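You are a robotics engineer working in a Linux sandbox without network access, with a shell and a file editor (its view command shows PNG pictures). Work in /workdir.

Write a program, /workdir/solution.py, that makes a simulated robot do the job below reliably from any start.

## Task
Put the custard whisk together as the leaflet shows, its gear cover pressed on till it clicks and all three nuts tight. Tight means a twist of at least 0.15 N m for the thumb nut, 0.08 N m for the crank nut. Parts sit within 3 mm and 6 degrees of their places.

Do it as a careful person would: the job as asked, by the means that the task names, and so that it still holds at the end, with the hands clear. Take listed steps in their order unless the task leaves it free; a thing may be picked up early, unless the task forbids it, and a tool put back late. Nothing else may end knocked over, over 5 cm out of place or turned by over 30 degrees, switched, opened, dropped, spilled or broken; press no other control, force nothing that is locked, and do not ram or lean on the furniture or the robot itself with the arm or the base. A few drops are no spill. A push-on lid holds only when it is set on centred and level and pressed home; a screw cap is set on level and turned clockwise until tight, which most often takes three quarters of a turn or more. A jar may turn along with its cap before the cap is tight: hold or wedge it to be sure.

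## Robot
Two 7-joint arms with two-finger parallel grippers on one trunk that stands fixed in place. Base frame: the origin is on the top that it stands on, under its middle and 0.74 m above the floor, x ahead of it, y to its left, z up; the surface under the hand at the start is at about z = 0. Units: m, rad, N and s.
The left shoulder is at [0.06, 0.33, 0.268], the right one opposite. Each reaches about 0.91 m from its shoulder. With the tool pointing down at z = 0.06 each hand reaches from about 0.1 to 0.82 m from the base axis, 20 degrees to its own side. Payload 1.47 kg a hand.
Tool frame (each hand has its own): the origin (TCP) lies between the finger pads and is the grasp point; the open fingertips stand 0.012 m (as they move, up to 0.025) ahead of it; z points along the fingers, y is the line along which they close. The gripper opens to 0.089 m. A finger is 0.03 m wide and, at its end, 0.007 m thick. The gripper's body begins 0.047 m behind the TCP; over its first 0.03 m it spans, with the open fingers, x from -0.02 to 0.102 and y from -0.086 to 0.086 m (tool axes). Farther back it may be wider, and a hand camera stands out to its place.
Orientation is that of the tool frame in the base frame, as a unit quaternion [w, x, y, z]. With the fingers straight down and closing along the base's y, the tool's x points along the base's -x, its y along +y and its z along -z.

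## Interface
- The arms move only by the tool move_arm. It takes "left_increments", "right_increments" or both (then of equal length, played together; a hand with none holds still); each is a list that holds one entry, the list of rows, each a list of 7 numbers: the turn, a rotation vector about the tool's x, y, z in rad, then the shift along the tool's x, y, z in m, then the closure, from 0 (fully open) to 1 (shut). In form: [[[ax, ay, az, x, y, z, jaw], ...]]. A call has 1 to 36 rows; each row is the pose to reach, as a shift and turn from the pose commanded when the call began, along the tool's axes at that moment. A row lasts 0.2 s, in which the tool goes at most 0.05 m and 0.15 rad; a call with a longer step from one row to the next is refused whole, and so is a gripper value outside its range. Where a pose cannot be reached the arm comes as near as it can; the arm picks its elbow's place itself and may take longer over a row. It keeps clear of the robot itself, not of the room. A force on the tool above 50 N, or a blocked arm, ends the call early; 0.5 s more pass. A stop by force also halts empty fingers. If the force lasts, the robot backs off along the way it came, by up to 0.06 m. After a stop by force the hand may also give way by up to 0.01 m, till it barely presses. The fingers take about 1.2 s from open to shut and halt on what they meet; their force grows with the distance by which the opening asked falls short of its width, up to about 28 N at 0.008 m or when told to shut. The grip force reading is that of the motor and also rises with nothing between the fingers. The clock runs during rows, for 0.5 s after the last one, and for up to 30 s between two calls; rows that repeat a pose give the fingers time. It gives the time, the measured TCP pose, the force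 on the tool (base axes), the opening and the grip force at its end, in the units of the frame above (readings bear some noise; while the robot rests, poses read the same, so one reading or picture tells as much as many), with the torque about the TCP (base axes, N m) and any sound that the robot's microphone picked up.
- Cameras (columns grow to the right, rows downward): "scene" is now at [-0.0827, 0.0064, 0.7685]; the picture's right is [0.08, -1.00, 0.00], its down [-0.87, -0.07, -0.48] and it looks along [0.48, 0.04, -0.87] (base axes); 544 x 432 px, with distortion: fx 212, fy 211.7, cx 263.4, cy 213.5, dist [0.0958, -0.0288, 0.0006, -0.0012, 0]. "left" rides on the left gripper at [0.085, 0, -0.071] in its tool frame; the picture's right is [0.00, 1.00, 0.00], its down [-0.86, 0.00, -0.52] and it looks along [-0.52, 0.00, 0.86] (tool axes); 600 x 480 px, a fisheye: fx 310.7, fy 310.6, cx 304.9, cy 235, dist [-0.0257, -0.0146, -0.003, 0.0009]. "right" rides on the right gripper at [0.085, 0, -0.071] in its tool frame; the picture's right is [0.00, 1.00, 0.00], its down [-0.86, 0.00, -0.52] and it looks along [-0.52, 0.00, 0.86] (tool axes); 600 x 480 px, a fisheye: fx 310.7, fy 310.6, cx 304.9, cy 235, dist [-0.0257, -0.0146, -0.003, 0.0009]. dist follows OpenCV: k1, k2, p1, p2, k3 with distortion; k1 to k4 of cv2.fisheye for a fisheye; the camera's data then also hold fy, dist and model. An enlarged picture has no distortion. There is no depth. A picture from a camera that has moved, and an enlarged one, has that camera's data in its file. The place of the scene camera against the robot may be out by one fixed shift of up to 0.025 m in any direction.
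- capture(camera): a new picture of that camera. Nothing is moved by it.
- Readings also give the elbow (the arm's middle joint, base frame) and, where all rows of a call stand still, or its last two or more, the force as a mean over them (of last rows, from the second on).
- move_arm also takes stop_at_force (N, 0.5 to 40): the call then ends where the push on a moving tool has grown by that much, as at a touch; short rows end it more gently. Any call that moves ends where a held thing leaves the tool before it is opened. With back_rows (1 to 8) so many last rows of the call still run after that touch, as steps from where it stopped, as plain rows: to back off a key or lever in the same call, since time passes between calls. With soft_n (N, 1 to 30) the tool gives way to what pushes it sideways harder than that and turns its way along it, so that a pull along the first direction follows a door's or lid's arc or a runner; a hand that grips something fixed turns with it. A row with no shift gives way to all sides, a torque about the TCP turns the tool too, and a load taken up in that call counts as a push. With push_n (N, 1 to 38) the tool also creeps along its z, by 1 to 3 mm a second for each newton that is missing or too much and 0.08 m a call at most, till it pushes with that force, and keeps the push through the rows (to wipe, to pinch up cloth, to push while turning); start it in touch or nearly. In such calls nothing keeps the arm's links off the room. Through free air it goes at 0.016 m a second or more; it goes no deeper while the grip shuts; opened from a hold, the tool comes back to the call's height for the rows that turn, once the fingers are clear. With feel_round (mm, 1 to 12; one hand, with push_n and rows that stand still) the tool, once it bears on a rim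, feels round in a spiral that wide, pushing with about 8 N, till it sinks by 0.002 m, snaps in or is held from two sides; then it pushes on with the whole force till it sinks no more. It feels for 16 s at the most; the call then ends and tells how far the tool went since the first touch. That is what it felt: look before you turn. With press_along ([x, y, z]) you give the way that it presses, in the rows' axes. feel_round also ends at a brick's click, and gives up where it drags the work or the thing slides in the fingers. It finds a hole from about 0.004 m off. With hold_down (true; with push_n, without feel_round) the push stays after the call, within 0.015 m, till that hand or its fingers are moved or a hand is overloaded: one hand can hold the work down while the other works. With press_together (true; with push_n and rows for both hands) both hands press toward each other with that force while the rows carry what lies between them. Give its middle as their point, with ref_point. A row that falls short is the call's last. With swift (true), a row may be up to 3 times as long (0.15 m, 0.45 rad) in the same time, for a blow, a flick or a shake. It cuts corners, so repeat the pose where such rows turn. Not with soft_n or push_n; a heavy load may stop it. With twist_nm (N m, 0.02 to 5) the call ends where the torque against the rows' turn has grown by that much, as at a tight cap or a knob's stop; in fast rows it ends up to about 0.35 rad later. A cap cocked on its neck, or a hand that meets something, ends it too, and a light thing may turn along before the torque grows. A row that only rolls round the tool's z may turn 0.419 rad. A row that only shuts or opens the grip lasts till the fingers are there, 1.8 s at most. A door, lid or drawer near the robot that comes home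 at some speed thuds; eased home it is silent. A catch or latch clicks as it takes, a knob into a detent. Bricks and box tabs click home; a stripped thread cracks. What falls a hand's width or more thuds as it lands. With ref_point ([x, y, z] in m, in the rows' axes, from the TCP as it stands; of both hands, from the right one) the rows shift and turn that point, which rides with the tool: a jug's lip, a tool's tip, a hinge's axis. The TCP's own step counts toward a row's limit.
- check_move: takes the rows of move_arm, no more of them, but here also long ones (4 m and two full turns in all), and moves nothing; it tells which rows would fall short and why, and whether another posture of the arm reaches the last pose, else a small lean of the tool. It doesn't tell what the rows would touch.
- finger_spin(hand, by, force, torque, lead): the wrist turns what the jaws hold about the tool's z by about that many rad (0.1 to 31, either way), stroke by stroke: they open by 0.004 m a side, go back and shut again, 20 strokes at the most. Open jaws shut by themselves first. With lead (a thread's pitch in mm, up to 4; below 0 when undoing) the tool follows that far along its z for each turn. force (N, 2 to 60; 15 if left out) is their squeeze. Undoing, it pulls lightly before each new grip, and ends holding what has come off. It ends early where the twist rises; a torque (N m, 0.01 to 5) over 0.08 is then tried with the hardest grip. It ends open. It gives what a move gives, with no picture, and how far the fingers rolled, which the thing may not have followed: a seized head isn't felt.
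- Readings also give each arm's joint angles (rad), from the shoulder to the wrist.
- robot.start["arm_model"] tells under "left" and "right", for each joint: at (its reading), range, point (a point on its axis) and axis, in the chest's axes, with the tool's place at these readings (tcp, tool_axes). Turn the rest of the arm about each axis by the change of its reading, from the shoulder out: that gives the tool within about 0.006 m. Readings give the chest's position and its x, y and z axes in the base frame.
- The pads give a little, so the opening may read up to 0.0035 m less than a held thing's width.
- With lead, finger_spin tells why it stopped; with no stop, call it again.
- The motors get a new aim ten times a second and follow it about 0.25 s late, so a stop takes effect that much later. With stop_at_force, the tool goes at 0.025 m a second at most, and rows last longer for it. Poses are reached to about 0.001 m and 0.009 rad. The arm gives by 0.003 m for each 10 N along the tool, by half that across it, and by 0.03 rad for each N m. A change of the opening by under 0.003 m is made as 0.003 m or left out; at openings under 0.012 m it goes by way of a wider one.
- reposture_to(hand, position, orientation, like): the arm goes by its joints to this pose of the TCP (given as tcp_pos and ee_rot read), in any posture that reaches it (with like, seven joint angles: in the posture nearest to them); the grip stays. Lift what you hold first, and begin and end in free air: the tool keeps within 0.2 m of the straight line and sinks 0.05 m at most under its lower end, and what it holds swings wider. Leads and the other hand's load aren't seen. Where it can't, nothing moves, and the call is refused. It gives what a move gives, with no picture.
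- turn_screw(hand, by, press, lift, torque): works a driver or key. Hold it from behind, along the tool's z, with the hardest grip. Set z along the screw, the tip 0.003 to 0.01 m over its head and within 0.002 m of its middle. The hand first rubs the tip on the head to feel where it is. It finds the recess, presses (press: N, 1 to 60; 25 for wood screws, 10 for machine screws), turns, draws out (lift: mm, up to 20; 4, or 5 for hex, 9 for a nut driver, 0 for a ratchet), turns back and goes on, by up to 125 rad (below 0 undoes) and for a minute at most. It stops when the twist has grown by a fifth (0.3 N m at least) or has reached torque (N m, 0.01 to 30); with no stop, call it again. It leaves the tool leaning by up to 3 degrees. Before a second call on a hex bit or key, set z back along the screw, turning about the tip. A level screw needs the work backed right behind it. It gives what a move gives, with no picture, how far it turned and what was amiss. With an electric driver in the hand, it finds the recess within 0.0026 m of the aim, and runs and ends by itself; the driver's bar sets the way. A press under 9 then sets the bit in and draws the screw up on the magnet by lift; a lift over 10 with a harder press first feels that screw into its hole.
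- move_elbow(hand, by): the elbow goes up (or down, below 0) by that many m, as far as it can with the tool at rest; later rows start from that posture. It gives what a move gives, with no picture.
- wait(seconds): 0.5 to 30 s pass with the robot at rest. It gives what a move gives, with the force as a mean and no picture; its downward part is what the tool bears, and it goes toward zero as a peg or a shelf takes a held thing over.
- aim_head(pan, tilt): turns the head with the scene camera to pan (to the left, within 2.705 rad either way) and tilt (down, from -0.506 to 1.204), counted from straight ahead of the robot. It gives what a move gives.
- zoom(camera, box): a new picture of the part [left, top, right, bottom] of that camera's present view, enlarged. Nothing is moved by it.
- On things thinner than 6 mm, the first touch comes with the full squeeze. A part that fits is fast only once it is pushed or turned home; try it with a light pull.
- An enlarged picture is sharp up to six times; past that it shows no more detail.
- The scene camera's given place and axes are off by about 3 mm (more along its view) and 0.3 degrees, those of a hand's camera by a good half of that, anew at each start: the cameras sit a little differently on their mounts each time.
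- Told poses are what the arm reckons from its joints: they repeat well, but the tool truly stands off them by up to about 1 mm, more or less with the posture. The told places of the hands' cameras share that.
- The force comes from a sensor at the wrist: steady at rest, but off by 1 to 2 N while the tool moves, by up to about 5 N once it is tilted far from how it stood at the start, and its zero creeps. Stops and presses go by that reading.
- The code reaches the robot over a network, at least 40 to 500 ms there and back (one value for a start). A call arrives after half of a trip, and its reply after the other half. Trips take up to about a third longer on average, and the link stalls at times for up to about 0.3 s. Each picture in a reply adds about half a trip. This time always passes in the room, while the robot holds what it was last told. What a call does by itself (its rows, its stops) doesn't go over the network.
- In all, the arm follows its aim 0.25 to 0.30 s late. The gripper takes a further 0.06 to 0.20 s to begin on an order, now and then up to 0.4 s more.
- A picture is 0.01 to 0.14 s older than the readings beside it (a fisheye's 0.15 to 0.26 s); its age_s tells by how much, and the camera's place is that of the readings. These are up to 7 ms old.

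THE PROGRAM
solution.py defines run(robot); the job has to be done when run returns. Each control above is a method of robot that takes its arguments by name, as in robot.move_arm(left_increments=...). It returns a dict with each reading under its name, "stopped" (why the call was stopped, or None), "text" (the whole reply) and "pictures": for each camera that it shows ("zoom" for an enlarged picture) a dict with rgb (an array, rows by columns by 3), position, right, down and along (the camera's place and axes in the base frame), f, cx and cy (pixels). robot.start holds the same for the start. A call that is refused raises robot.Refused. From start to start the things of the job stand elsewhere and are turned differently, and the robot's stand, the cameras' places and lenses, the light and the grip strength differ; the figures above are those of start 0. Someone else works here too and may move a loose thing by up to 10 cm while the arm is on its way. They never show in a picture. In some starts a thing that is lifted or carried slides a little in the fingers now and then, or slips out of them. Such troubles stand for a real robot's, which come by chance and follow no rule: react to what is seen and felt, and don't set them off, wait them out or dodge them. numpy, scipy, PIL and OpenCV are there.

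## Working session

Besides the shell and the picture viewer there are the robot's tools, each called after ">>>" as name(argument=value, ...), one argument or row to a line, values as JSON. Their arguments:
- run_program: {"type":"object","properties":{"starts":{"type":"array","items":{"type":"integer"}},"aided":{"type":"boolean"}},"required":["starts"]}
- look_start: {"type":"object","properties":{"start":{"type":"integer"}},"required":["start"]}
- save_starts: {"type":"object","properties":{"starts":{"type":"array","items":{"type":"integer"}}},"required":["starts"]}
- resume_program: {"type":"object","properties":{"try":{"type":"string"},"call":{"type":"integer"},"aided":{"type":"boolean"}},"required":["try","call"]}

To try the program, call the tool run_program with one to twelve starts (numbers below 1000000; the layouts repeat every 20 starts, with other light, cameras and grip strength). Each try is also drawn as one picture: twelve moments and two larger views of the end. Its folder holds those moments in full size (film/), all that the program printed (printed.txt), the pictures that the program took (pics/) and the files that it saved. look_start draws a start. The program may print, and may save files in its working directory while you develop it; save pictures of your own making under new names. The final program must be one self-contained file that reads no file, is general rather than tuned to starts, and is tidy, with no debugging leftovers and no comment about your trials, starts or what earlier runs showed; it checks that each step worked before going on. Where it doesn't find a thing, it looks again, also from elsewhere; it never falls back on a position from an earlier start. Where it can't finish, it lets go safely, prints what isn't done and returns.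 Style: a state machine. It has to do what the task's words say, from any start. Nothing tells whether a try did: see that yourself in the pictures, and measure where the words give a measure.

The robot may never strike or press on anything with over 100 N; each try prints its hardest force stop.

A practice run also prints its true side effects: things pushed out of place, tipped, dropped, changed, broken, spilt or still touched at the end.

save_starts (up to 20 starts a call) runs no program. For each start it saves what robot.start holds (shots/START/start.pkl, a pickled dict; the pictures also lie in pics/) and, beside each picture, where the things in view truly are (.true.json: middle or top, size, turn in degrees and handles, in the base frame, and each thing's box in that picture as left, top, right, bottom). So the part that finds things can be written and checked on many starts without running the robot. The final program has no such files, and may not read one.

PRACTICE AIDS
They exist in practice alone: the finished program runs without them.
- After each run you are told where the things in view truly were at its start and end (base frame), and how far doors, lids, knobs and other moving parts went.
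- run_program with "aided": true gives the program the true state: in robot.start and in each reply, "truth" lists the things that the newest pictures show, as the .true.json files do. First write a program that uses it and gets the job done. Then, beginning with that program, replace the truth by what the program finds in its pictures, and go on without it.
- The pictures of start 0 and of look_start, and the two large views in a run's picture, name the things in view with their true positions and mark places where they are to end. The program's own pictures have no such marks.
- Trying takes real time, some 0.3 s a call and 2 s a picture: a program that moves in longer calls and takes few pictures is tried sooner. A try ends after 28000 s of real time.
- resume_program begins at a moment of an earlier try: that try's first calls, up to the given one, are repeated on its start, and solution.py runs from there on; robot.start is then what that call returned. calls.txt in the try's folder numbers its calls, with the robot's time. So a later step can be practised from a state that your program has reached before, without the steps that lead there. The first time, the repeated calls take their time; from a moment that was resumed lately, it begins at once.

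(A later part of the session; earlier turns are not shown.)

```bash
cd /workdir; cat dev/p1_shape.py dev/p1b_parts.py
```

```text
# ---------------------------------------------------------------------------------------------
# Shapes: the edges that a camera sees of a part, and the convex lumps that hide them
# ---------------------------------------------------------------------------------------------

def circle(radius, z, count=32, phase=0.0, at=(0.0, 0.0)):
    angles = phase + np.arange(count) * 2 * np.pi / count
    return np.c_[at[0] + radius * np.cos(angles), at[1] + radius * np.sin(angles), np.full(count, z)]


def hexagon(across_flats, z, phase=0.0):
    return circle(across_flats / np.sqrt(3), z, 6, phase)


def rectangle(x0, x1, y0, y1, z):
    return np.array([[x0, y0, z], [x1, y0, z], [x1, y1, z], [x0, y1, z]], float)


def lathe(profile, count=32, at=(0.0, 0.0)):
    return [circle(radius, z, count, at=at) for radius, z in profile]


def block(x0, x1, y0, y1, z0, z1):
    return [rectangle(x0, x1, y0, y1, z0), rectangle(x0, x1, y0, y1, z1)]


def wire(a, b, radius):
    along = shift(a) @ turn(swing(EZ, np.subtract(b, a)))
    return [apply(along, circle(radius, z, 14)) for z in (0, norm(np.subtract(b, a)))]


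class Shape:
    """Made of lofts (stacks of convex loops) and rims (lines on a face), given in mm."""

    def __init__(self, lofts, rims=(), hidden=(), spacing=0.8, walls=()):
        self.recipe = lofts, rims, hidden
        rows = [row for loops in lofts for row in self.loft_edges(loops)]
        for loop, normal in rims:
            rows.append((loop, np.roll(loop, -1, 0), *[np.tile(normal, (len(loop), 1))] * 2))
        a, b, self.face_a, self.face_b = (np.concatenate(column) for column in zip(*rows))
        self.ends = np.stack([a, b], 1) * MM
        cosine = (self.face_a * self.face_b).sum(1)
        self.sharp = (cosine < np.cos(28 * DEG)) | (np.arange(len(a)) >= len(a) - sum(len(r[0]) for r in rims))
        length = np.linalg.norm(b - a, axis=1)
        count = np.ceil(length / spacing).astype(int)
        self.edge = np.repeat(np.arange(len(a)), count)
        self.share = np.concatenate([(np.arange(n) + 0.5) / n for n in count])[:, None]
        self.points = (a[self.edge] * (1 - self.share) + b[self.edge] * self.share) * MM
        self.tangents = unit(b - a)[self.edge]
        self.lengths = (length / np.maximum(count, 1))[self.edge]
        self.lumps = [np.vstack(loops[i:i + 2]) * MM
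                      for loops in (*lofts, *hidden) for i in range(len(loops) - 1)]
        planes = [np.unique(ConvexHull(lump).equations.round(6), axis=0) for lump in self.lumps]
        self.planes = np.vstack(planes).astype(np.float32)
        self.first_plane = np.cumsum([0] + [len(p) for p in planes[:-1]])
        corners = np.vstack(self.lumps)
        self.corners = corners[ConvexHull(corners).vertices]
        self.middle = (corners.min(0) + corners.max(0)) / 2
        self.radius = float(np.linalg.norm(self.corners - self.middle, axis=1).max())
        bulkiest = max(self.lumps, key=lambda lump: ConvexHull(lump).volume)
        self.core = bulkiest.mean(0) + (bulkiest - bulkiest.mean(0)) * np.resize([0.5, 0.8, 0.7], len(bulkiest))[:, None]
        outline = np.vstack([self.points, corners, np.reshape(walls, (-1, 3)) * MM])
        self.skin = outline[np.unique(np.rint(outline / (3 * MM)), axis=0, return_index=True)[1]]
        self.templates = {}

    @staticmethod
    def loft_edges(loops):
        up = unit(loops[-1].mean(0) - loops[0].mean(0))
        faces = [np.tile(-up, (len(loops[0]), 1))]
        for low, high in zip(loops, loops[1:]):
            faces.append(unit(np.cross(np.roll(low, -1, 0) - low, high - low)))
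            yield low, high, np.roll(faces[-1], 1, 0), faces[-1]
        faces.append(-faces[0])
        for loop, below, above in zip(loops, faces, faces[1:]):
            yield loop, np.roll(loop, -1, 0), below, above

    def distance(self, points):
        """About how near the nearest of the points comes to the shape; below zero, it is inside."""
        height = np.asarray(points, np.float32) @ self.planes[:, :3].T + self.planes[:, 3]
        return float(np.maximum.reduceat(height, self.first_plane, 1).min())

    def hides(self, points, eye):
        """Which of the points this shape hides from the eye (all in the shape's frame)."""
        points = np.asarray(points, np.float32).reshape(-1, 3)
        height = points @ self.planes[:, :3].T + self.planes[:, 3]
        rate = (self.planes[:, :3] @ eye + self.planes[:, 3]).astype(np.float32) - height
        crossing = -height / np.where(np.abs(rate) < 1e-9, 1e-9, rate)
        enter = np.maximum.reduceat(np.where(rate < 0, crossing, 0), self.first_plane, 1)
        leave = np.minimum.reduceat(np.where(rate >= 0, crossing, 1), self.first_plane, 1)
        return (np.maximum(enter, 0) < np.minimum(leave, 1)).any(1)

    def seen_from(self, eye, most=700):
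        """Indices of the edge points that the eye sees, and the length of edge (mm) that each stands for."""
        sight = eye - self.ends.mean(1)
        front_a, front_b = (self.face_a * sight).sum(1) > 0, (self.face_b * sight).sum(1) > 0
        weight = np.where(front_a != front_b, 1.0, 0.6 * (self.sharp & front_a))[self.edge]
        weight *= self.lengths * np.linalg.norm(np.cross(self.tangents, unit(eye - self.points)), axis=1)
        total = np.cumsum(weight)
        index, count = np.unique(np.searchsorted(total, (np.arange(most) + 0.5) / most * total[-1]),
                                 return_counts=True)
        outward = unit(self.face_a + self.face_b)[self.edge[index]]
        free = ~self.hides(self.points[index] + 0.12 * MM * outward, eye)
        return index[free], count[free] * total[-1] / most

    def template(self, direction):
        """A few edge points as seen from afar in about this direction."""
        key = tuple(np.round(direction * 5).astype(int))
        if key not in self.templates:
            index, weight = self.seen_from(self.middle + 0.25 * unit(np.array(key, float)), 220)
            self.templates[key] = self.points[index] - self.middle, self.tangents[index], weight / weight.sum()
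        return self.templates[key]


def joined(parts):
    """One shape of several, each at its pose."""
    lofts, rims, hidden = [], [], []
    for shape, pose in parts:
        pose = placed(pose, pose[:3, 3] / MM)
        lofts += [[apply(pose, loop) for loop in loops] for loops in shape.recipe[0]]
        rims += [(apply(pose, loop), pose[:3, :3] @ normal) for loop, normal in shape.recipe[1]]
        hidden += [[apply(pose, loop) for loop in loops] for loops in shape.recipe[2]]
    return Shape(lofts, rims, hidden)


# ---------------------------------------------------------------------------------------------
# The gripper
# ---------------------------------------------------------------------------------------------

WIDEST = 88.8 * MM


def tip_reach(opening):
    """How far the fingertips stand ahead of the TCP; they swing forward on their links as they shut."""
    return np.sqrt((55 * MM) ** 2 - (opening / 2 - 9 * MM) ** 2) - 30.7 * MM


@lru_cache(None)
def hand_boxes(opening):
    """The hand at an opening (mm) as boxes in the tool's frame: x0, x1, y0, y1, z0, z1 in mm."""
    y, z = opening / 2, tip_reach(opening * MM) / MM
    finger = [(-15, 15, y, y + 8.5, z - 14, z), (-15, 15, y, y + 13, z - 38, z - 14),
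              (-17, 17, y + 2, y + 24, z - 51, z - 38), (-20, 20, y + 4, y + 36, z - 75, z - 51)]
    other = [(x0, x1, -y1, -y0, z0, z1) for x0, x1, y0, y1, z0, z1 in finger]
    body = [(-21, 21, -62, 62, -77, -47), (-40, 40, -66, 66, -150, -77), (40, 104, -46, 46, -150, -52),
            (-46, 46, -46, 46, -260, -150)]
    return np.array(finger + other + body, float)


@lru_cache(None)
def hand_points(opening):
    low, high = hand_boxes(opening)[:, None, ::2], hand_boxes(opening)[:, None, 1::2]
    return (low + (high - low) * np.array(list(itertools.product((0, 0.5, 1), repeat=3)))).reshape(-1, 3) * MM


@lru_cache(None)
def hand_shape(opening):
    return Shape([block(*(box + [-1, 1, -1, 1, -1, 1])) for box in hand_boxes(opening)[:10]], spacing=100)


def finger_outline():
    """The open fingers' outline as the hand's camera sees it."""
    lines = [((-13.56, 44.4, -22), (-13.56, 44.49, 9)), ((-12, 44.4, 9.57), (12, 44.4, 9.71)),
             ((15, 52.47, -3), (15, 52.43, 9)), ((15, 47.5, 10.37), (15, 50.5, 10.37)),
             ((15, 53.42, -23), (15, 53.37, -8))]
    rims = [(np.array(line) * [1, side, 1], unit(EX - EZ)) for line in lines for side in (1, -1)]
    return Shape([], rims, [block(-1, 1, -1, 1, 20, 22)], spacing=0.3)


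# ---------------------------------------------------------------------------------------------
# The whisk's parts and what else stands on the table (mm; z up from each thing's underside)
# ---------------------------------------------------------------------------------------------

def teeth(root, count, phase):
    def section(z, share, tip):
        side = np.array([[root - 1, 1.63 * share, z], [root + 2.6, 1.63 * share, z], [tip, 0.63 * share, z]])
        return np.vstack([side * [1, -1, 1], side[::-1]])

    tooth = [section(0, 0.37, root + 4.55), section(2, 1, root + 5.05),
             section(10, 1, root + 5.05), section(12, 0.37, root + 4.55)]
    return [[apply(spin(phase + k * 2 * np.pi / count), loop) for loop in tooth] for k in range(count)]


def nut_shape(radius, boss, height):
    profile = [(boss, 0), (boss, 5.2), (radius, 5.9), (radius, height - 0.7), (radius - 0.8, height)]
    return Shape([lathe(profile)], [(circle(3.3, height), EZ), (circle(3.3, 0), -EZ)])


def beater_shape():
    loop = [(3, 24), (13, 25.3), (19.5, 32.3), (19.5, 50), (13, 60), (3, 64)]
    wires = [wire(*[heading(angle) * radius + EZ * z for radius, z in ends], 1.25)
             for angle in np.radians([45, 135, 225, 315]) for ends in zip(loop, loop[1:])]
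    return Shape([lathe([(3, 0), (3.95, 1.2), (3.95, 85.5)], 24), SQUARE_TIP, *wires])


def bridge_shape():
    holes = [(circle(radius, z, at=(side * x, 0)), EZ)
             for radius, x, z in ((3.2, STUD_X, 10), (4.17, SOCKET_X, 14)) for side in (1, -1)]
    return Shape([block(-105, 105, -29, 29, 0, 10), block(-55.3, 55.3, -26, 26, 10, 14),
                  lathe([(4, 14), (4, 48.3)], 24), lathe([(3, 48.3), (3, 60.8), (2, 62.3)], 24)], holes)


def jar_shape():
    lofts, rims = [], [(circle(68.7, LUG_TOP, 72), EZ)]
    for side in (1, -1):
        lofts += [block(*sorted((side * 68, side * 101.8)), -13.75, 13.75, 66.5, LUG_TOP),
                  lathe([(3, LUG_TOP), (3, 103.5), (2, 105)], 24, (side * STUD_X, 0)),
                  lathe([(9.9, SOCKET_FLOOR), (9.9, SOCKET_TOP)], at=(side * SOCKET_X, 0))]
        rims.append((circle(7.4, SOCKET_TOP, at=(side * SOCKET_X, 0)), EZ))
    ring = [[apply(spin(k * np.pi / 10), loop) for loop in block(65, 68.4, -10.8, 10.8, 65, LUG_TOP - 0.5)]
            for k in range(20)]
    return Shape(lofts, rims, ring, walls=[circle(68.5, z, 72) for z in (2, 18, 34, 50)])


def leaflet_shape():
    """A sheet that leans back on a prop; its origin is the middle of its lower edge."""
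    def on_sheet(*points):
        return np.array([[up * np.cos(62 * DEG), across, up * np.sin(62 * DEG)] for across, up in points])

    lines = [on_sheet((-202, up), (202, up)) for up in (8, 98, 188)]
    lines += [on_sheet((across, low), (across, high)) for across, low, high in
              ((-202, 8, 278), (-101, 98, 278), (-50.5, 8, 98), (0, 98, 278), (101, 8, 278), (202, 8, 278))]
    body = [rectangle(1, 193, -210, 210, 0), rectangle(142, 146, -210, 210, 265)]
    return Shape([body], [(line, np.array([-0.883, 0, 0.469])) for line in lines], spacing=3)


STUD_X, SOCKET_X, LUG_TOP, SOCKET_TOP, SOCKET_FLOOR = 88, 37.5, 81.5, 28.5, 10.5
SQUARE_TIP = [circle(3.93, 85.5, 4), circle(3.93, 98, 4), circle(1.63, 102, 4)]
HEX_HEAD = [hexagon(14, 23), hexagon(14, 33.5), hexagon(11.8, 35)]
SHELF = block(-300, 0, -900, 900, 615, 900)
SHAPES = {
    "jar": jar_shape(),
    "beater": beater_shape(),
    "bridge": bridge_shape(),
    "thumb nut": nut_shape(12.3, 7.75, 18),
    "crank nut": nut_shape(11.3, 7.95, 16),
    "small gear": Shape([lathe([(12, 0), (12, 12)]), *teeth(12, 12, 15 * DEG)], [(circle(4.3, 12, 4), EZ)]),
    "large gear": Shape([lathe([(19.5, 0), (19.5, 12)]), lathe([(10, 12), (10, 23)]), HEX_HEAD, *teeth(19.5, 18, 0)]),
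    "cover": Shape([block(-59.1, 59.1, -29, 29, 0, 25)], [(circle(10.55, 25), EZ)]),
    "crank": Shape([[hexagon(24.2, 0), hexagon(24.2, 12)], block(10, 62, -6.3, 6.3, 0, 8),
                    lathe([(5.8, 8), (10.4, 16), (10.4, 36), (7, 40)], at=(54, 0))],
                   [(hexagon(14.6, 12), EZ), (hexagon(14.6, 0), -EZ)]),
    "board": Shape([block(-120, 120, -135, 135, 0, 10)], spacing=3),
    "leaflet": leaflet_shape(),
    "wall": Shape([block(0, 50, -900, 900, 0, 615), SHELF], spacing=1000),
    "arm base": Shape([lathe([(65, 0), (65, 12)], 16), lathe([(52, 12), (52, 200)], 16),
                       lathe([(62, 200), (62, 300)], 16)], spacing=8),
    "mast": Shape([lathe([(50, 0), (50, 70)], 16), block(-110, 55, -45, 55, 70, 150),
                   lathe([(30, 150), (30, 300)], 12, (-50, 0))], spacing=8),
    "block": Shape([block(-20, 20, -65, 65, 0, 18)], [(circle(4.3, 18, at=(0, y)), EZ) for y in (45, -45)]),
}


def rests(azimuths, *bases, period=360):
    """Orientations: each base one, turned round the vertical in so many steps."""
    return [spin(k * period * DEG / azimuths) @ base for base in bases for k in range(azimuths)]


def leaning(tilts, rolls=(0,), step=20):
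    """Orientations of a round part whose axis leans by these angles, to any side."""
    return [pose for tilt in tilts for pose in rests(max(1, round(360 * np.sin(tilt * DEG) / step)),
                                                     *[turn(EY * tilt * DEG) @ spin(roll * DEG) for roll in rolls])]


@dataclass
class Kind:
    """What there is to know of a loose part to find it.

    spread: the size of its patch of colour. slack: how far its middle may be from that patch's.
    rests: the ways in which it may lie. sure: the least score of a true fit, seen from close by."""
    count: int
    tint: str
    spread: float
    slack: float
    rests: list
    sure: float = 0.33


NUT_RESTS = leaning((0, 20, 40, 62, 90, 115, 140, 160, 180))
ON_EDGE = turn(EX * np.pi / 2)
KINDS = {
    "bridge": Kind(1, "red", 40 * MM, 60 * MM, rests(72, np.eye(4), period=180), 0.5),
    "large gear": Kind(1, "yellow", 12 * MM, 10 * MM, leaning((0, 14, 28, 45, 120), (0, 6.7, 13.3), 16)),
    "cover": Kind(1, "blue", 22 * MM, 30 * MM, rests(45, np.eye(4), period=180), 0.4),
    "crank": Kind(1, "dark", 7 * MM, 40 * MM, rests(45, np.eye(4), ON_EDGE, ON_EDGE.T, turn(EY * 153 * DEG))),
    "crank nut": Kind(1, "yellow", 7 * MM, 9 * MM, NUT_RESTS),
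    "thumb nut": Kind(2, "dark", 7 * MM, 9 * MM, NUT_RESTS),
    "beater": Kind(2, "busy", 12 * MM, 25 * MM, leaning((0,), (0, 22, 45, 67)) + leaning((12, 25, 45), (0,), 8)
                   + leaning((70, 92, 114), (0, 45), 6)),
    "small gear": Kind(2, "busy", 9 * MM, 12 * MM, leaning((0, 15, 30, 45, 90), (0, 7.5, 15, 22.5), 16)),
}
KEYS = {
    "beater": Shape([SQUARE_TIP], spacing=0.2),
    "small gear": Shape([], [(circle(4.3, 12, 4), EZ)], [lathe([(12, 0), (12, 12)])], spacing=0.2),
    "large gear": Shape([HEX_HEAD], hidden=[lathe([(4, 35), (4, 44)])], spacing=0.3),
}
```

```bash
cd /workdir; cat dev/p2_vision.py; cat dev/shim.py; cat tools/dev.sh tools/final.sh
```

```text
# ---------------------------------------------------------------------------------------------
# Pictures, and fitting a shape's edges to them
# ---------------------------------------------------------------------------------------------

class View:
    """A picture without distortion and its camera's pose (x right, y down, z along the view)."""

    def __init__(self, rgb, camera, focal, centre, blockers=(), white=None):
        self.rgb, self.camera, self.focal, self.centre = rgb, camera, focal, np.array(centre, float)
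        self.blockers, self.white = list(blockers), white
        self.maps = {}

    def behind(self, blockers):
        """The same picture, with more shapes that may stand in the way."""
        view = View(self.rgb, self.camera, self.focal, self.centre, self.blockers + blockers, self.white)
        view.maps = self.maps
        return view

    @property
    def eye(self):
        return self.camera[:3, 3]

    def project(self, points):
        local = apply(inverse(self.camera), points)
        depth = np.maximum(local[..., 2:], 1e-3)
        return self.centre + self.focal * local[..., :2] / depth, depth[..., 0]

    def ray(self, pixels):
        flat = (np.asarray(pixels, float) - self.centre) / self.focal
        return unit(np.concatenate([flat, np.ones_like(flat[..., :1])], -1) @ self.camera[:3, :3].T)

    def on_plane(self, pixels, height):
        ray = self.ray(pixels)
        return self.eye + ray * (height - self.eye[2]) / np.minimum(ray[..., 2:], -1e-3)

    def inside(self, pixels, border=3):
        return ((pixels > border) & (pixels < np.array(self.rgb.shape[1::-1]) - 1 - border)).all(-1)

    def sees(self, points):
        free = self.inside(self.project(points)[0])
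        for shape, pose in self.blockers:
            middle = apply(pose, shape.middle) - self.eye
            near = free & (np.linalg.norm(np.cross(unit(points - self.eye), middle), axis=1) < shape.radius)
            if near.any():
                local = inverse(pose)
                free[near] = ~shape.hides(apply(local, points[near]), apply(local, self.eye))
        return free

    def tensor(self, blur):
        """The colour gradient's outer product at each pixel."""
        if blur not in self.maps:
            image = cv2.GaussianBlur(np.log(self.rgb.astype(np.float32) + 20), (0, 0), blur)
            gx, gy = (cv2.Sobel(image, cv2.CV_32F, *order, scale=blur / 8) for order in ((1, 0), (0, 1)))
            self.maps[blur] = np.dstack([(gx * gx).mean(2), (gx * gy).mean(2), (gy * gy).mean(2)])
        return self.maps[blur]

    def silhouette(self, shapes):
        mask = np.zeros(self.rgb.shape[:2], np.uint8)
        for shape, pose in shapes:
            for lump in shape.lumps if len(shape.lumps) < 11 else [shape.corners]:
                pixels = np.clip(self.project(apply(pose, lump))[0], -2e4, 2e4)
                cv2.fillConvexPoly(mask, cv2.convexHull(pixels.astype(np.int32)), 1)
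        return mask

    def chroma(self):
        """Each pixel's red and blue against its green, and its green, as logarithms."""
        red, green, blue = cv2.split(np.log(cv2.GaussianBlur(self.rgb.astype(np.float32), (0, 0), 1.2) + 4))
        return red - green, blue - green, green

    def tint(self, name):
        """From 0 to 1, where the picture has this colour; busy is where edges run in all directions."""
        if name not in self.maps:
            warm, cool, light = self.chroma()
            warm, cool = warm - self.white[0], cool - self.white[1]
            per_mm = MM * self.focal / self.eye[2]
            small = cv2.resize(light, None, fx=0.25 / per_mm, fy=0.25 / per_mm, interpolation=cv2.INTER_AREA)
            low, high = (cv2.resize(cv2.morphologyEx(small, way, np.ones((11, 11))), light.shape[::-1])
                         for way in (cv2.MORPH_OPEN, cv2.MORPH_CLOSE))
            glare = light > np.maximum(np.log(232), low + 0.12)
            light -= high
            red = warm > 0.7
            yellow = ~red & (cool < np.clip(-0.3 - 2 * warm, -0.9, -0.3)) | glare
            dark = (light < -0.7) & (cool > -0.2) & (warm < 0.2)
            tensor = self.tensor(1.1)
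            tensor = tensor / (tensor[..., :1] + tensor[..., 2:] + 0.045 ** 2)
            xx, xy, yy = cv2.split(cv2.GaussianBlur(tensor, (0, 0), min(3 * per_mm, 8)))
            tints = {"red": red, "yellow": yellow, "dark": dark, "blue": ~dark & (cool - warm > 0.08),
                     "ivory": (light > -0.4) & (np.abs(warm) < 0.1) & (np.abs(cool) < 0.15),
                     "wood": ~red & ~yellow & (warm > 0.1) & (cool < -0.2),
                     "busy": np.clip(5 * (xx + yy - np.hypot(xx - yy, 2 * xy)) - 0.15, 0, 1)}
            self.maps.update({key: tint.astype(np.float32) for key, tint in tints.items()})
        return self.maps[name]

    def aimed(self, point, reach, size):
        """The part of the picture round a point, as a camera aimed at that point would take it."""
        camera = placed(turn(swing(self.camera[:3, 2], point - self.eye)) @ self.camera, self.eye)
        view = View(None, camera, size / 2 * norm(point - self.eye) / reach, [size / 2] * 2, self.blockers, self.white)
        grid = np.dstack(np.meshgrid(np.arange(size), np.arange(size)))
        pixels = self.project(self.eye + view.ray(grid))[0].astype(np.float32)
        shrink = np.linalg.norm(pixels[size // 2, size // 2 + 1] - pixels[size // 2, size // 2])
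        rgb = cv2.GaussianBlur(self.rgb, (0, 0), max(0.4 * shrink, 0.3))
        view.rgb = cv2.remap(rgb, pixels, None, cv2.INTER_LINEAR, borderMode=cv2.BORDER_REPLICATE)
        return view


def edge_strength(tensor, nx, ny):
    """The gradient across an edge with this normal, less that along it."""
    xx, xy, yy = tensor[..., 0], tensor[..., 1], tensor[..., 2]
    across = np.maximum(xx * nx * nx + 2 * xy * nx * ny + yy * ny * ny, 0)
    return np.sqrt(across) - 1.3 * np.sqrt(np.maximum(xx + yy - across, 0))


def match_edges(view, pixels, normals, reach):
    """For each pixel, the offset along its normal to the likeliest edge, and how clear that edge is."""
    blur = 1.1 if reach < 5 else 1.8 if reach < 12 else 3.0
    step = 0.6 * blur
    offsets = np.arange(-int(reach / step) - 1, int(reach / step) + 2) * step
    line = (pixels[:, None] + offsets[None, :, None] * normals[:, None]).astype(np.float32)
    tangent = (normals[:, None, ::-1] * [1, -1] * 1.5 * blur).astype(np.float32)
    tensor = sum(cv2.remap(view.tensor(blur), line + k * tangent, None, cv2.INTER_LINEAR) for k in (-1, 0, 1)) / 3
    strength = edge_strength(tensor, normals[:, :1], normals[:, 1:])
    left, middle, right = strength[:, :-2], strength[:, 1:-1], strength[:, 2:]
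    clear = np.where((middle >= left) & (middle > right) & (middle > 0.004), middle / (np.abs(middle) + 0.02), 0)
    best = (clear * np.exp(-1.2 * (offsets[1:-1] / reach) ** 2)).argmax(1)
    rows = np.arange(len(best))
    left, middle, right = left[rows, best], middle[rows, best], right[rows, best]
    finer = 0.5 * (left - right) / np.minimum(left + right - 2 * middle, -1e-9)
    return offsets[best + 1] + np.clip(finer, -0.5, 0.5) * step, clear[rows, best]


@dataclass
class Fit:
    pose: np.ndarray
    scores: np.ndarray
    lengths: np.ndarray
    slips: np.ndarray

    @property
    def score(self):
        """The share of the edges in sight that were found."""
        return float(np.average(self.scores, weights=self.lengths + 1e-6))

    @property
    def support(self):
        """The length of edge found, less a toll on that looked for; this ranks poses of one part."""
        return float(np.mean(self.lengths * (self.scores - 0.25)))


def visible_edges(shape, pose, view, most, least=0.3):
    index, weight = shape.seen_from(apply(inverse(pose), view.eye), most)
    free = view.sees(apply(pose, shape.points[index]))
    length = max(weight[free].sum(), least * weight.sum(), 1e-9)
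    return index[free], weight[free] / length, length


def edge_normals(view, points, tangents):
    pixels, depth = view.project(points)
    along = unit(view.project(points + 0.1 * MM * tangents)[0] - pixels)
    return pixels, along[:, ::-1] * [1, -1], depth


def fit_edges(shape, pose, views, reach, loose, axes=np.eye(3), play=0.01 * MM, most=600, least=0.3):
    """Moves the shape until its edges lie on those in the views.

    reach: how far off the first pose may be. loose: the spread allowed round it, as shift and turn (one value
    or three, along the given axes). play: how far each view's camera may stand off its told place.
    most: the number of edge points to try. least: the share of the edges that must be in sight for a full score.
    """
    first, count = pose, 6 + 2 * len(views)
    spread = np.r_[np.ones(3) * loose[0], np.ones(3) * loose[1]]
    prior = np.zeros((count, count))
    prior[:6, :6] = np.kron(np.eye(2), axes) @ np.diag(spread ** -2) @ np.kron(np.eye(2), axes).T
    prior[6:, 6:] = np.eye(count - 6) * play ** -2
    slips, scores = np.zeros((len(views), 2)), np.zeros(len(views))
    for stage, share in enumerate((1, 1, 0.7, 0.5, 0.35, 0.25, 0.15, 0.1, 0, 0)):
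        if stage % 3 == 0:
            seen = [visible_edges(shape, pose, view, most, least) for view in views]
        pivot = apply(pose, shape.middle)
        terms = []
        for k, (view, (index, weight, _)) in enumerate(zip(views, seen)):
            if len(index) < 5:
                scores[k] = 0.0
                continue
            points = apply(pose, shape.points[index])
            pixels, normals, depth = edge_normals(view, points, shape.tangents[index] @ pose[:3, :3].T)
            scale = view.focal / depth
            window = max(share * reach * scale.mean(), 2.2, 0.25 * MM * scale.mean())
            offset, clear = match_edges(view, pixels + slips[k] * scale.mean(), normals, window)
            scores[k] = float(weight @ (clear * np.exp(-(offset / window / 0.55) ** 2)))
            slope = (pixels - view.centre) / view.focal
            push = np.c_[normals, -(normals * slope).sum(1)] @ view.camera[:3, :3].T
            jacobian = np.zeros((len(index), count))
            jacobian[:, :6] = np.c_[push, np.cross(points - pivot, push)]
            jacobian[:, 6 + 2 * k:8 + 2 * k] = normals
            terms.append((jacobian, offset / scale, weight * clear, 0.35 * window / scale.mean()))
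        state = np.r_[pivot - apply(first, shape.middle), rotvec_of(pose @ first.T), slips.ravel()]
        step = np.zeros(count)
        for _ in range(4):
            hessian, gradient = prior.copy(), -prior @ state
            for jacobian, offset, weight, noise in terms:
                weight = 60 * weight / (noise ** 2 + (offset - jacobian @ step) ** 2)
                hessian += jacobian.T @ (jacobian * weight[:, None])
                gradient += jacobian.T @ (offset * weight)
            step = np.linalg.solve(hessian, gradient)
        pose = shift(pivot + step[:3]) @ turn(step[3:6]) @ shift(-pivot) @ pose
        slips += step[6:].reshape(-1, 2)
    return Fit(pose, scores, np.array([length for _, _, length in seen]), slips)


def stitched(left, right):
    """One wide picture from two enlarged ones that were taken from the same place."""
    spans = [(np.array([[0, 0], view.rgb.shape[1::-1]]) - view.centre) * left.focal / view.focal for view in (left, right)]
    low = np.array([spans[0][0, 0], max(span[0, 1] for span in spans)])
    size = (np.array([spans[1][1, 0], min(span[1, 1] for span in spans)]) - low - 1).astype(int)
    halves = []
    for view in (left, right):
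        scale = left.focal / view.focal
        halves.append(cv2.warpAffine(view.rgb, np.c_[np.eye(2) * scale, -low - view.centre * scale], tuple(size)))
    first, last = int(spans[1][0, 0] - low[0]) + 3, int(spans[0][1, 0] - low[0]) - 3
    gain = np.sqrt(halves[1][:, first:last].mean((0, 1)) / halves[0][:, first:last].mean((0, 1)))
    share = np.clip((np.arange(size[0]) - first) / (last - first), 0, 1)[None, :, None]
    rgb = np.clip(halves[0] * gain * (1 - share) + halves[1] / gain * share, 0, 255).astype(np.uint8)
    return View(rgb, left.camera, left.focal, -low, left.blockers, left.white)


def table_colour(views):
    """The bare table's chroma: that of the bluer half of what the views show of the work area."""
    samples = []
    for view in views:
        pixels = view.project(GRID[::3, ::3].reshape(-1, 3))[0]
        columns, rows = pixels[view.inside(pixels)].astype(int).T
        samples.append(np.c_[tuple(plane[rows, columns] for plane in view.chroma()[:2])])
    samples = np.vstack(samples)
    return np.median(samples[samples[:, 1] > np.percentile(samples[:, 1], 45)], axis=0)


# ===== dev shim (never in the final program) =====
import time, pickle, os
np.set_printoptions(precision=2, suppress=True, linewidth=190)
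T0=time.time(); NPIC=[0]; TAG=['']; NCALL=[0]
def say(*a):
    with open('log.txt','a') as f: print('[%4.0f]'%(time.time()-T0),*a,file=f)
def pz(P): return '%s t%.1f y%.1f'%(np.round(P[:3,3]*1000,1),tilt_of(P)/DEG,yaw_of(P)/DEG)
class Spy:
    def __init__(s,robot): s.r=robot; s.start=robot.start; s.Refused=robot.Refused; s.last=robot.start
    def __getattr__(s,name):
        f=getattr(s.r,name)
        def call(**kw):
            t=time.time(); r=f(**kw); NCALL[0]+=1; s.last=r
            side=kw.get('hand') or ('left' if 'left_increments' in kw else 'right' if 'right_increments' in kw else None)
            extra=[l[:260] for l in r['text'].split('\n') if l and not l.startswith(('left_','right_','chest','time_s','head','truth')) and 'allow a turn' not in l]
            o={k:v for k,v in kw.items() if 'increments' not in k and k!='hand'}
            if name=='zoom': say('#%d'%NCALL[0],'zoom',NPIC[0],kw['camera'],kw['box'],'dt%.1f'%(time.time()-t))
            elif name=='check_move':
                if 'in reach' not in r['text']: say('#%d'%NCALL[0],'check',r['text'][:300])
            elif side:
                n=len(kw[side+'_increments'][0]) if side+'_increments' in kw else name
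                say('#%d'%NCALL[0],side[0].upper(),n,o or '','dt%.1f'%(time.time()-t),np.round(np.array(r[side+'_tcp_pos'])*1000,1),'F',np.round(r[side+'_ft_force'],1),'M',np.round(r[side+'_moment'],2),'op%.1f'%(r[side+'_opening']*1000),'q7 %.2f'%r[side+'_joint angles'][6],extra or '')
            else: say('#%d'%NCALL[0],name,o,extra)
            return r
        return call
_picture=Arm.picture
def picture(self,box):
    v=_picture(self,box); v.number=NPIC[0]
    os.makedirs('views',exist_ok=True)
    pickle.dump(dict(png=cv2.imencode('.png',v.rgb,[cv2.IMWRITE_PNG_COMPRESSION,1])[1],camera=v.camera,focal=v.focal,centre=v.centre,tool=self.pose,opening=self.opening,side=self.side,tag=TAG[0],box=box,truth=self.robot.last.get('truth')),open('views/%03d.pkl'%NPIC[0],'wb')); NPIC[0]+=1
    return v
Arm.picture=picture
#!/bin/bash
# dev.sh 'python options'  -> dev build of solution.py
cd /workdir; tools/build.sh shim.py x_run.py >/dev/null; python3 - "$1" <<'F'
import sys; s=open('solution.py').read(); open('solution.py','w').write(s.replace('#OPTIONS',sys.argv[1]))
F
python3 -m py_compile solution.py; wc -l solution.py
#!/bin/bash
cd /workdir; cat dev/p[0-9]*.py | grep -v '# DEV$' > ${1:-solution.py}; python3 -m py_compile ${1:-solution.py} && wc -l ${1:-solution.py}; grep -n -E 'say\(|note\(|TAG|SPIN_BY|traceback' ${1:-solution.py}
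```

```bash
cd /workdir; cat dev/x_run.py dev/lib.py tools/lg.py tools/tdrop.py; grep -n "def unwind" -A22 /tmp/dev_015/p3_arm.py; grep -n unwind /tmp/dev_015/*.py
```

```text
RESUME=None; EXP=None; SPIN=31
STOP=lambda job,state: job.step.setbacks>3
#OPTIONS
def note(name,fit,views=None,shape=None):
    say('  ',name,np.round(fit.scores,2),pz(fit.pose))
    if views:
        shape=shape or SHAPES[name.split(' ',1)[1]]
        for v in views:
            im=(255*(v.rgb[:,:,::-1]/255.)**0.7).astype(np.uint8).copy(); idx,w,_=visible_edges(shape,fit.pose,v,1200)
            for p in v.project(apply(fit.pose,shape.points[idx]))[0]: cv2.circle(im,(int(p[0]*16),int(p[1]*16)),10,(0,255,0),-1,cv2.LINE_AA,4)
            cv2.putText(im,'%d %s %.2f'%(NPIC[0]-1,name,fit.score),(3,16),0,0.6,(0,255,255),2); os.makedirs('fits',exist_ok=True)
            cv2.imwrite('fits/%03d_%s.jpg'%(NPIC[0]-1,name.replace(' ','_')),im)
def checkpoint(job,state):
    r=job.robot; job.robot=None
    for a in job.arms: a.robot=None
    keep=(job.view.maps,job.view.blockers) if job.view else None
    if keep: job.view.maps,job.view.blockers={},[]
    os.makedirs('ck',exist_ok=True)
    d=dict(job.__dict__); pickle.dump((cloud(d),state,NCALL[0],NPIC[0]),open('ck/%04d.pkl'%NCALL[0],'wb'))
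    job.robot=r
    if keep: job.view.maps,job.view.blockers=keep
    for a in job.arms: a.robot=r
CLS=lambda:{c.__name__:c for c in (Arm,Kinematics,Table,Thing,Step,Grasp,View,Pinch)}
def cloud(o,memo=None):
    memo={} if memo is None else memo
    if id(o) in memo: return memo[id(o)]
    if type(o).__name__ in CLS():
        d=memo[id(o)]={'__c':type(o).__name__}; d.update({k:cloud(v,memo) for k,v in o.__dict__.items()}); return d
    if isinstance(o,dict): return {k:cloud(v,memo) for k,v in o.items()}
    if isinstance(o,list): return [cloud(v,memo) for v in o]
    return o
def solid(o,memo):
    if id(o) in memo: return memo[id(o)]
    if isinstance(o,dict) and '__c' in o:
        x=memo[id(o)]=object.__new__(CLS()[o['__c']]); x.__dict__.update({k:solid(v,memo) for k,v in o.items() if k!='__c'}); return x
    if isinstance(o,dict): return {k:solid(v,memo) for k,v in o.items()}
    if isinstance(o,list): return [solid(v,memo) for v in o]
    return o
def restore(path,robot):
    d,state,NCALL[0],NPIC[0]=pickle.load(open(path,'rb')); job=object.__new__(Job); job.__dict__.update(solid(d,{})); job.robot=robot
    for a in job.arms: a.robot=robot
    fresh=leaflet_steps()
    for s,f in zip(job.steps,fresh): s.__dict__.update({k:v for k,v in f.__dict__.items() if k not in ('done','setbacks')})
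    for s in job.steps:
        if hasattr(s,'part'): s.done=s.part is not None; del s.part; job.jar_known=True; job.rise=job.step.catch*MM
    return job,state
def run(robot):
    import traceback,builtins
    global SPIN_BY,print
    SPIN_BY=SPIN
    cv2.setNumThreads(1)
    robot=Spy(robot)
    def print(*a,**k):
        if 'file' in k: return builtins.print(*a,**k)
        say('!!!',*a); builtins.print(*a)
    job,state=restore(RESUME,robot) if RESUME else (Job(robot),'survey')
    try:
        if EXP: EXP(job); state=None
        while state:
            TAG[0]=state; say('==',state,job.step.kind if job.step else '','call',NCALL[0]); checkpoint(job,state)
            if STOP(job,state): print('dev stop'); break
            state=job.advance(state)
    except Exception:
        say(traceback.format_exc()[-1200:]); print('crashed in',state)
import pickle,sys,inspect,time,json,glob,os
for _f in sorted(glob.glob('/workdir/dev/p[0-9]*.py')): exec(compile(open(_f).read(),_f,'exec'))
def pz(P): return '%s t%.1f y%.1f'%(np.round(P[:3,3]*1000,1),tilt_of(P)/DEG,yaw_of(P)/DEG)
def load(run,n):
    d=pickle.load(open(f'/workdir/runs/{run}/views/{n:03d}.pkl','rb'))
    v=View(cv2.imdecode(d['png'],1),d['camera'],d['focal'],d['centre'],[(hand_shape(round(d['opening']*1000)),d['tool'])]); v.tool=d['tool']; v.side=d['side']; v.tag=d['tag']; v.opening=d['opening']; v.number=n; v.box=d.get('box',[0,0]); v.truth=d.get('truth')
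    return v
def truth(s):
    T={}
    for c in ('scene','left','right'):
        for t in json.load(open(f'/workdir/shots/{s%20}/pics/000_{c}.true.json'))['things']: T[(t['name'],tuple(t['centre']))]=t
    return [t for t in T.values() if t['centre'][2]<0.5]
np.set_printoptions(precision=2,suppress=True,linewidth=170)
def mkview(p,fix=np.eye(4)):
    C=np.eye(4); C[:3,:3]=Rotation.from_matrix(np.c_[p['right'],p['down'],p['along']]).as_matrix(); C[:3,3]=p['position']
    return View(p['rgb'],C@fix,p['f'],[p['cx'],p['cy']])
def draw(shape,pose,view,slip=(0,0),sc=1.0,crop=True,col=(0,255,0),im=None):
    idx,w,_=visible_edges(shape,pose,view,900); px,d=view.project(apply(pose,shape.points[idx]))
    if im is None: im=(255*(view.rgb[:,:,::-1]/255.)**0.7).astype(np.uint8).copy()
    if len(idx)==0: return im
    px=px+np.array(slip)*view.focal/d.mean()
    if crop:
        c=(px.min(0)+px.max(0))/2; r=(px.max(0)-px.min(0)).max()*0.56; N=int(400*sc); k=N/2/r
        im=cv2.warpAffine(im,np.array([[k,0,N/2-k*c[0]],[0,k,N/2-k*c[1]]]),(N,N),flags=cv2.INTER_CUBIC); px=(px-c)*k+N/2
    for p in px: cv2.circle(im,(int(p[0]*16),int(p[1]*16)),8,col,-1,cv2.LINE_AA,4)
    return im
def grid(ims,cols):
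    H=max(i.shape[0] for i in ims); W=max(i.shape[1] for i in ims)
    M=np.zeros(((len(ims)+cols-1)//cols*H,cols*W,3),np.uint8)
    for k,i in enumerate(ims): M[k//cols*H:k//cols*H+i.shape[0],k%cols*W:k%cols*W+i.shape[1]]=i
    return M
def fitdims(fn,pose,views,free=None,init={},reach=(1.5,1,0.7,0.5,0.3,0.25),play=0.4,sig=1.5,fixpose=None,spacing=0.8):
    D={k:float(v.default) for k,v in inspect.signature(fn).parameters.items()}; D.update(init); D0=dict(D)
    free=list(D) if free is None else free
    slips=np.zeros((len(views),2)); n=6+2*len(views)+len(free)
    for rc in reach:
      for rep in range(2):
        S=Shape(*fn(**D),spacing=spacing); dP=[]
        for k in free:
            S2=Shape(*fn(**{**D,k:D[k]+0.01}),spacing=50); de=(S2.ends-S.ends)[S.edge]/0.01
            dP.append(de[:,0]*(1-S.share)+de[:,1]*S.share)
        pivot=apply(pose,S.middle); Js=[];os_=[];ws=[]
        for k,v in enumerate(views):
            idx,w,_=visible_edges(S,pose,v,1200); P=apply(pose,S.points[idx]); px,nr,d=edge_normals(v,P,S.tangents[idx]@pose[:3,:3].T); sc=v.focal/d
            win=max(rc*MM*sc.mean(),2.2); o,c=match_edges(v,px+slips[k]*sc.mean(),nr,win)
            push=np.c_[nr,-(nr*(px-v.centre)/v.focal).sum(1)]@v.camera[:3,:3].T
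            J=np.zeros((len(idx),n)); J[:,:6]=np.c_[push,np.cross(P-pivot,push)]; J[:,6+2*k:8+2*k]=nr
            for j,dp in enumerate(dP): J[:,6+2*len(views)+j]=((dp[idx]@pose[:3,:3].T)*push).sum(1)
            Js.append(J); os_.append(o/sc); ws.append(np.c_[w*c,np.full(len(w),0.35*win/sc.mean())])
        J=np.vstack(Js); o=np.concatenate(os_); w=np.vstack(ws)
        pr=np.r_[[1/0.01**2]*3,[1/0.2**2]*3,[1/(play*MM)**2]*(2*len(views)),[1/sig**2]*len(free)]
        state=np.r_[np.zeros(6),slips.ravel(),[D[k]-D0[k] for k in free]]; st=np.zeros(n)
        for _ in range(4):
            W=200*w[:,0]/(w[:,1]**2+(o-J@st)**2); st=np.linalg.solve(np.diag(pr)+J.T@(J*W[:,None]),J.T@(o*W)-pr*state)
        pose=shift(pivot+st[:3])@turn(st[3:6])@shift(-pivot)@pose; slips+=st[6:6+2*len(views)].reshape(-1,2)
        for j,k in enumerate(free): D[k]+=st[6+2*len(views)+j]
    return D,pose,slips,Shape(*fn(**D),spacing=spacing)
def survey_views(run):
    V=[load(run,n) for n in range(len(glob.glob(f'/workdir/runs/{run}/views/*.pkl')))]
    S=[v for v in V if v.tag=='survey' and v.box[1]<100][:12]
    out=[stitched(*S[i:i+2]) for i in range(0,len(S),2)]
    for o,s in zip(out,S[::2]): o.side=s.side; o.tool=s.tool
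    for side in ('left','right'):
        w=table_colour([o for o in out if o.side==side])
        for o in out:
            if o.side==side: o.white=w
    return out
def bgr(v): return (255*(v.rgb[:,:,::-1]/255.)**0.8).astype(np.uint8).copy()
def say(*a): print(*a)
TAG=['']; NCALL=[0]; NPIC=[0]
_s=open('/workdir/dev/x_run.py').read(); exec(_s[_s.index('CLS=lambda'):_s.index('def run(robot)')])
def ck(run,call):
    f=max(f for f in glob.glob(f'/workdir/runs/{run}/ck/*.pkl') if int(f[-8:-4])<=call)
    job,state=restore(f,None); job.use=lambda arm: setattr(job,'arm',arm); return job
def topdown(tb,extra=(),sc=0.8):
    im=np.full((int(800*sc),int(1400*sc),3),255,np.uint8)
    to=lambda P:np.c_[(0.72-P[:,1])*1000*sc,(0.74-P[:,0])*1000*sc].astype(np.int32)
    for t in tb.things:
        if t.kind=='wall': continue
        for l in t.shape.lumps: cv2.polylines(im,[cv2.convexHull(to(apply(t.pose,l)))],True,(120,120,120) if t.kind in('board','leaflet','arm base','mast') else (0,0,0),1)
        cv2.putText(im,t.kind,tuple(to(t.middle[None])[0]),0,0.35,(0,0,200),1)
    for pose,op in extra:
        for l in hand_shape(round(op*1000)).lumps: cv2.polylines(im,[cv2.convexHull(to(apply(pose,l)))],True,(200,0,0),1)
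    return im
class FR:
    def __init__(s,st): s.start=st
def surveyed(run):
    f=f'/tmp/surv_{run}.pkl'; s=int(run.split('start')[1]); job=Job(FR(pickle.load(open(f'/workdir/shots/{s%20}/start.pkl','rb'))))
    if os.path.exists(f): job.table.things=[Thing(*t) for t in pickle.load(open(f,'rb'))]
    else:
        V=survey_views(run); job.table.find_fixtures(V)
        for k in KINDS: job.table.find(k,V)
        pickle.dump([(t.kind,t.pose,t.score) for t in job.table.things],open(f,'wb'))
    job.use=lambda arm: setattr(job,'arm',arm); return job
# lg.py run [from-pattern [n]]: compact log
import sys,re
L=open(f'/workdir/runs/{sys.argv[1]}/log.txt').read().split('\n')
L=[l for l in L if ' zoom ' not in l]
def c(l):
    l=re.sub(r"'press_along': \[[^]]*\]",'',l); l=re.sub(r"; the commanded pose[^\"']*(row's line, as far along as the tool got)?",'',l)
    l=l.replace('the force on the tool changed by as much as was asked','force').replace("'stop_at_force'","saf"); l=re.sub(r' dt[0-9.]+','',l); l=re.sub(r' +',' ',l); l=re.sub(r'^\[ *\d+\] ','',l)
    return l[:260]
if len(sys.argv)>2:
    a,b=map(int,sys.argv[2].split('-')); n=0
    for l in L:
        m=re.search(r'#(\d+) |call (\d+)',l)
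        if m: n=int(m.group(1) or m.group(2))
        if a<=n<=b: print(c(l))
else:
    n=0
    for l in L:
        m=re.search(r'#(\d+) |call (\d+)',l)
        if m: n=int(m.group(1) or m.group(2))
        if re.search(r'!!!|TWIST|fitting False|feel_round|Traceback|Error|finger_spin.*stopped',l): print(n,c(l)[:230])
# tdrop.py run call kind tilt n [x y]: can a part lying so be brought to its seat? (planner only)
exec(open('/workdir/dev/lib.py').read())
cv2.setNumThreads(1)
say=lambda *a:0
run,call,kind,tilt,n=sys.argv[1],int(sys.argv[2]),sys.argv[3],float(sys.argv[4]),int(sys.argv[5])
rng=np.random.default_rng(1); ok=0
for k in range(n):
    job=ck(run,call); tb=job.table
    for a in job.arms: a.refused=[]
    th=job.thing=(tb.loose(kind) or tb.all(kind))[-1]; job.step=[s for s in job.steps if s.kind==kind][-1]; th.seat=None; th.looks=[]
    while True:
        xy=[float(v) for v in sys.argv[6:8]] or [rng.uniform(0.1,0.55),rng.uniform(-0.5,0.55)]
        R=spin(rng.uniform(0,6.28))@(turn(EX*tilt*DEG) if kind=='crank' and tilt==90 else turn(EY*tilt*DEG))
        p=np.r_[xy,0]; fl=max(tb.floor(p+q) for q in circle(0.6*th.shape.radius,0,8))
        th.pose=shift(p+EZ*(fl-apply(R,th.shape.corners-th.shape.middle)[:,2].min()))@R@shift(-th.shape.middle)
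        if all(o.shape.distance(apply(inverse(o.pose),apply(th.pose,th.shape.skin)))>2*MM for o in tb.but(th) if o.kind!='board') and norm(p[:2]-tb.jar.pose[:2,3])>0.08: break
    out='%s at %s y%.0f:'%(kind,np.round(th.middle[:2]*1000),yaw_of(R)/DEG if tilt<1 else np.arctan2(R[1,2],R[0,2])/DEG); t=time.time()
    for rnd in range(4):
        try: job.plan()
        except Trouble as e: out+=' FAIL'; break
        if job.fitting: out+=' fit(%s)'%job.arm.side[0]; ok+=1; break
        g=job.grasp; c,place=job.resting_place(job.arm,g.grip,g.width); th.pose=place@g.grip; tl=tilt_of(th.pose)/DEG
        out+=' %s w%.0f p%.0f->t%.0f'%(job.arm.side[0],g.width/MM,np.arctan2(-g.grip[0,2],-g.grip[2,2])/DEG,tl)
        if tl<60: th.pose=placed(spin(yaw_of(th.pose)),[*th.middle[:2],tb.floor(th.middle)])
    print(out,'%.0fs'%(time.time()-t),flush=True)
print('ok',ok,'of',n)
166:    def unwind(self):
167-        """Takes the joints back to their natural posture; the hand must have room all round."""
168-        joints = self.kinematics.posture(self.pose)
169-        if joints is not None:
170-            x, y, z, w = Rotation.from_matrix(self.pose[:3, :3]).as_quat().tolist()
171-            self.read(self.robot.reposture_to(hand=self.side, position=self.place.tolist(), orientation=[w, x, y, z],
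172-                                              like=joints.tolist()))
173-
174-    def spin(self, angle, **options):
175-        """Turns a nut stroke by stroke; tells why that stopped early, if it did."""
176-        options = {name: float(value) for name, value in options.items()}
177-        return self.read(self.robot.finger_spin(hand=self.side, by=float(angle), **options))["stopped"] or ""
178-
179-    def set_opening(self, width):
180-        self.asked = width
181-        self.play([self.aim])
182-
183-    def pixel_of(self, points):
184-        """Where points show in the hand camera's whole picture."""
185-        local = apply(inverse(self.pose @ self.mount), points)
186-        angle = np.arctan2(np.linalg.norm(local[..., :2], axis=-1), local[..., 2])[..., None]
187-        bent = angle * (1 + self.lens["dist"][0] * angle ** 2 + self.lens["dist"][1] * angle ** 4)
188-        return np.array([self.lens["cx"], self.lens["cy"]]) + self.lens["f"] * bent * unit(local[..., :2])
/tmp/dev_015/p3_arm.py:166:    def unwind(self):
/tmp/dev_015/p5_plan.py:130:    """Takes the hand to a pose; if its joints are wound up too far for that, it unwinds them high over the table."""
/tmp/dev_015/p5_plan.py:136:            arm.unwind()
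```

```bash
cd /workdir; OMP_NUM_THREADS=1 python3 tools/lg.py 021_start59 | cut -c1-170 | head -150
```

```text
36 plan right fitting False cost 0.71 open 26 pitch -90 [325.3 216.7 47. ] t178.7 y-98.6
106 plan left fitting False cost 1.17 open 26 pitch 120 [257.1 345.1 56.9] t173.3 y162.9
149 !!! beater: the left arm did not get where it was sent (stopped in row 14 (left hand): the held thing left the tool
150 !!! beater: the beater is not where it was
194 !!! beater: the left arm has no clear way
239 !!! beater: the left arm has no clear way
241 !!! beater: the jar is not where it was
244 !!! beater: the jar is not to be seen
267 !!! beater: the left arm has no clear way
288 !!! beater: the left arm has no clear way
309 !!! beater: the left arm has no clear way
330 !!! beater: the left arm has no clear way
351 !!! beater: the left arm has no clear way
372 !!! beater: the left arm has no clear way
393 !!! beater: the left arm has no clear way
414 !!! beater: the left arm has no clear way
435 !!! beater: the left arm has no clear way
456 !!! beater: the left arm has no clear way
477 !!! beater: the left arm has no clear way
498 !!! beater: the left arm has no clear way
519 !!! beater: the left arm has no clear way
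540 !!! beater: the left arm has no clear way
561 !!! beater: the left arm has no clear way
582 !!! beater: the left arm has no clear way
584 !!! Not done: beater, bridge, thumb nut, thumb nut, small gear, small gear, large gear, cover, crank, crank nut
```

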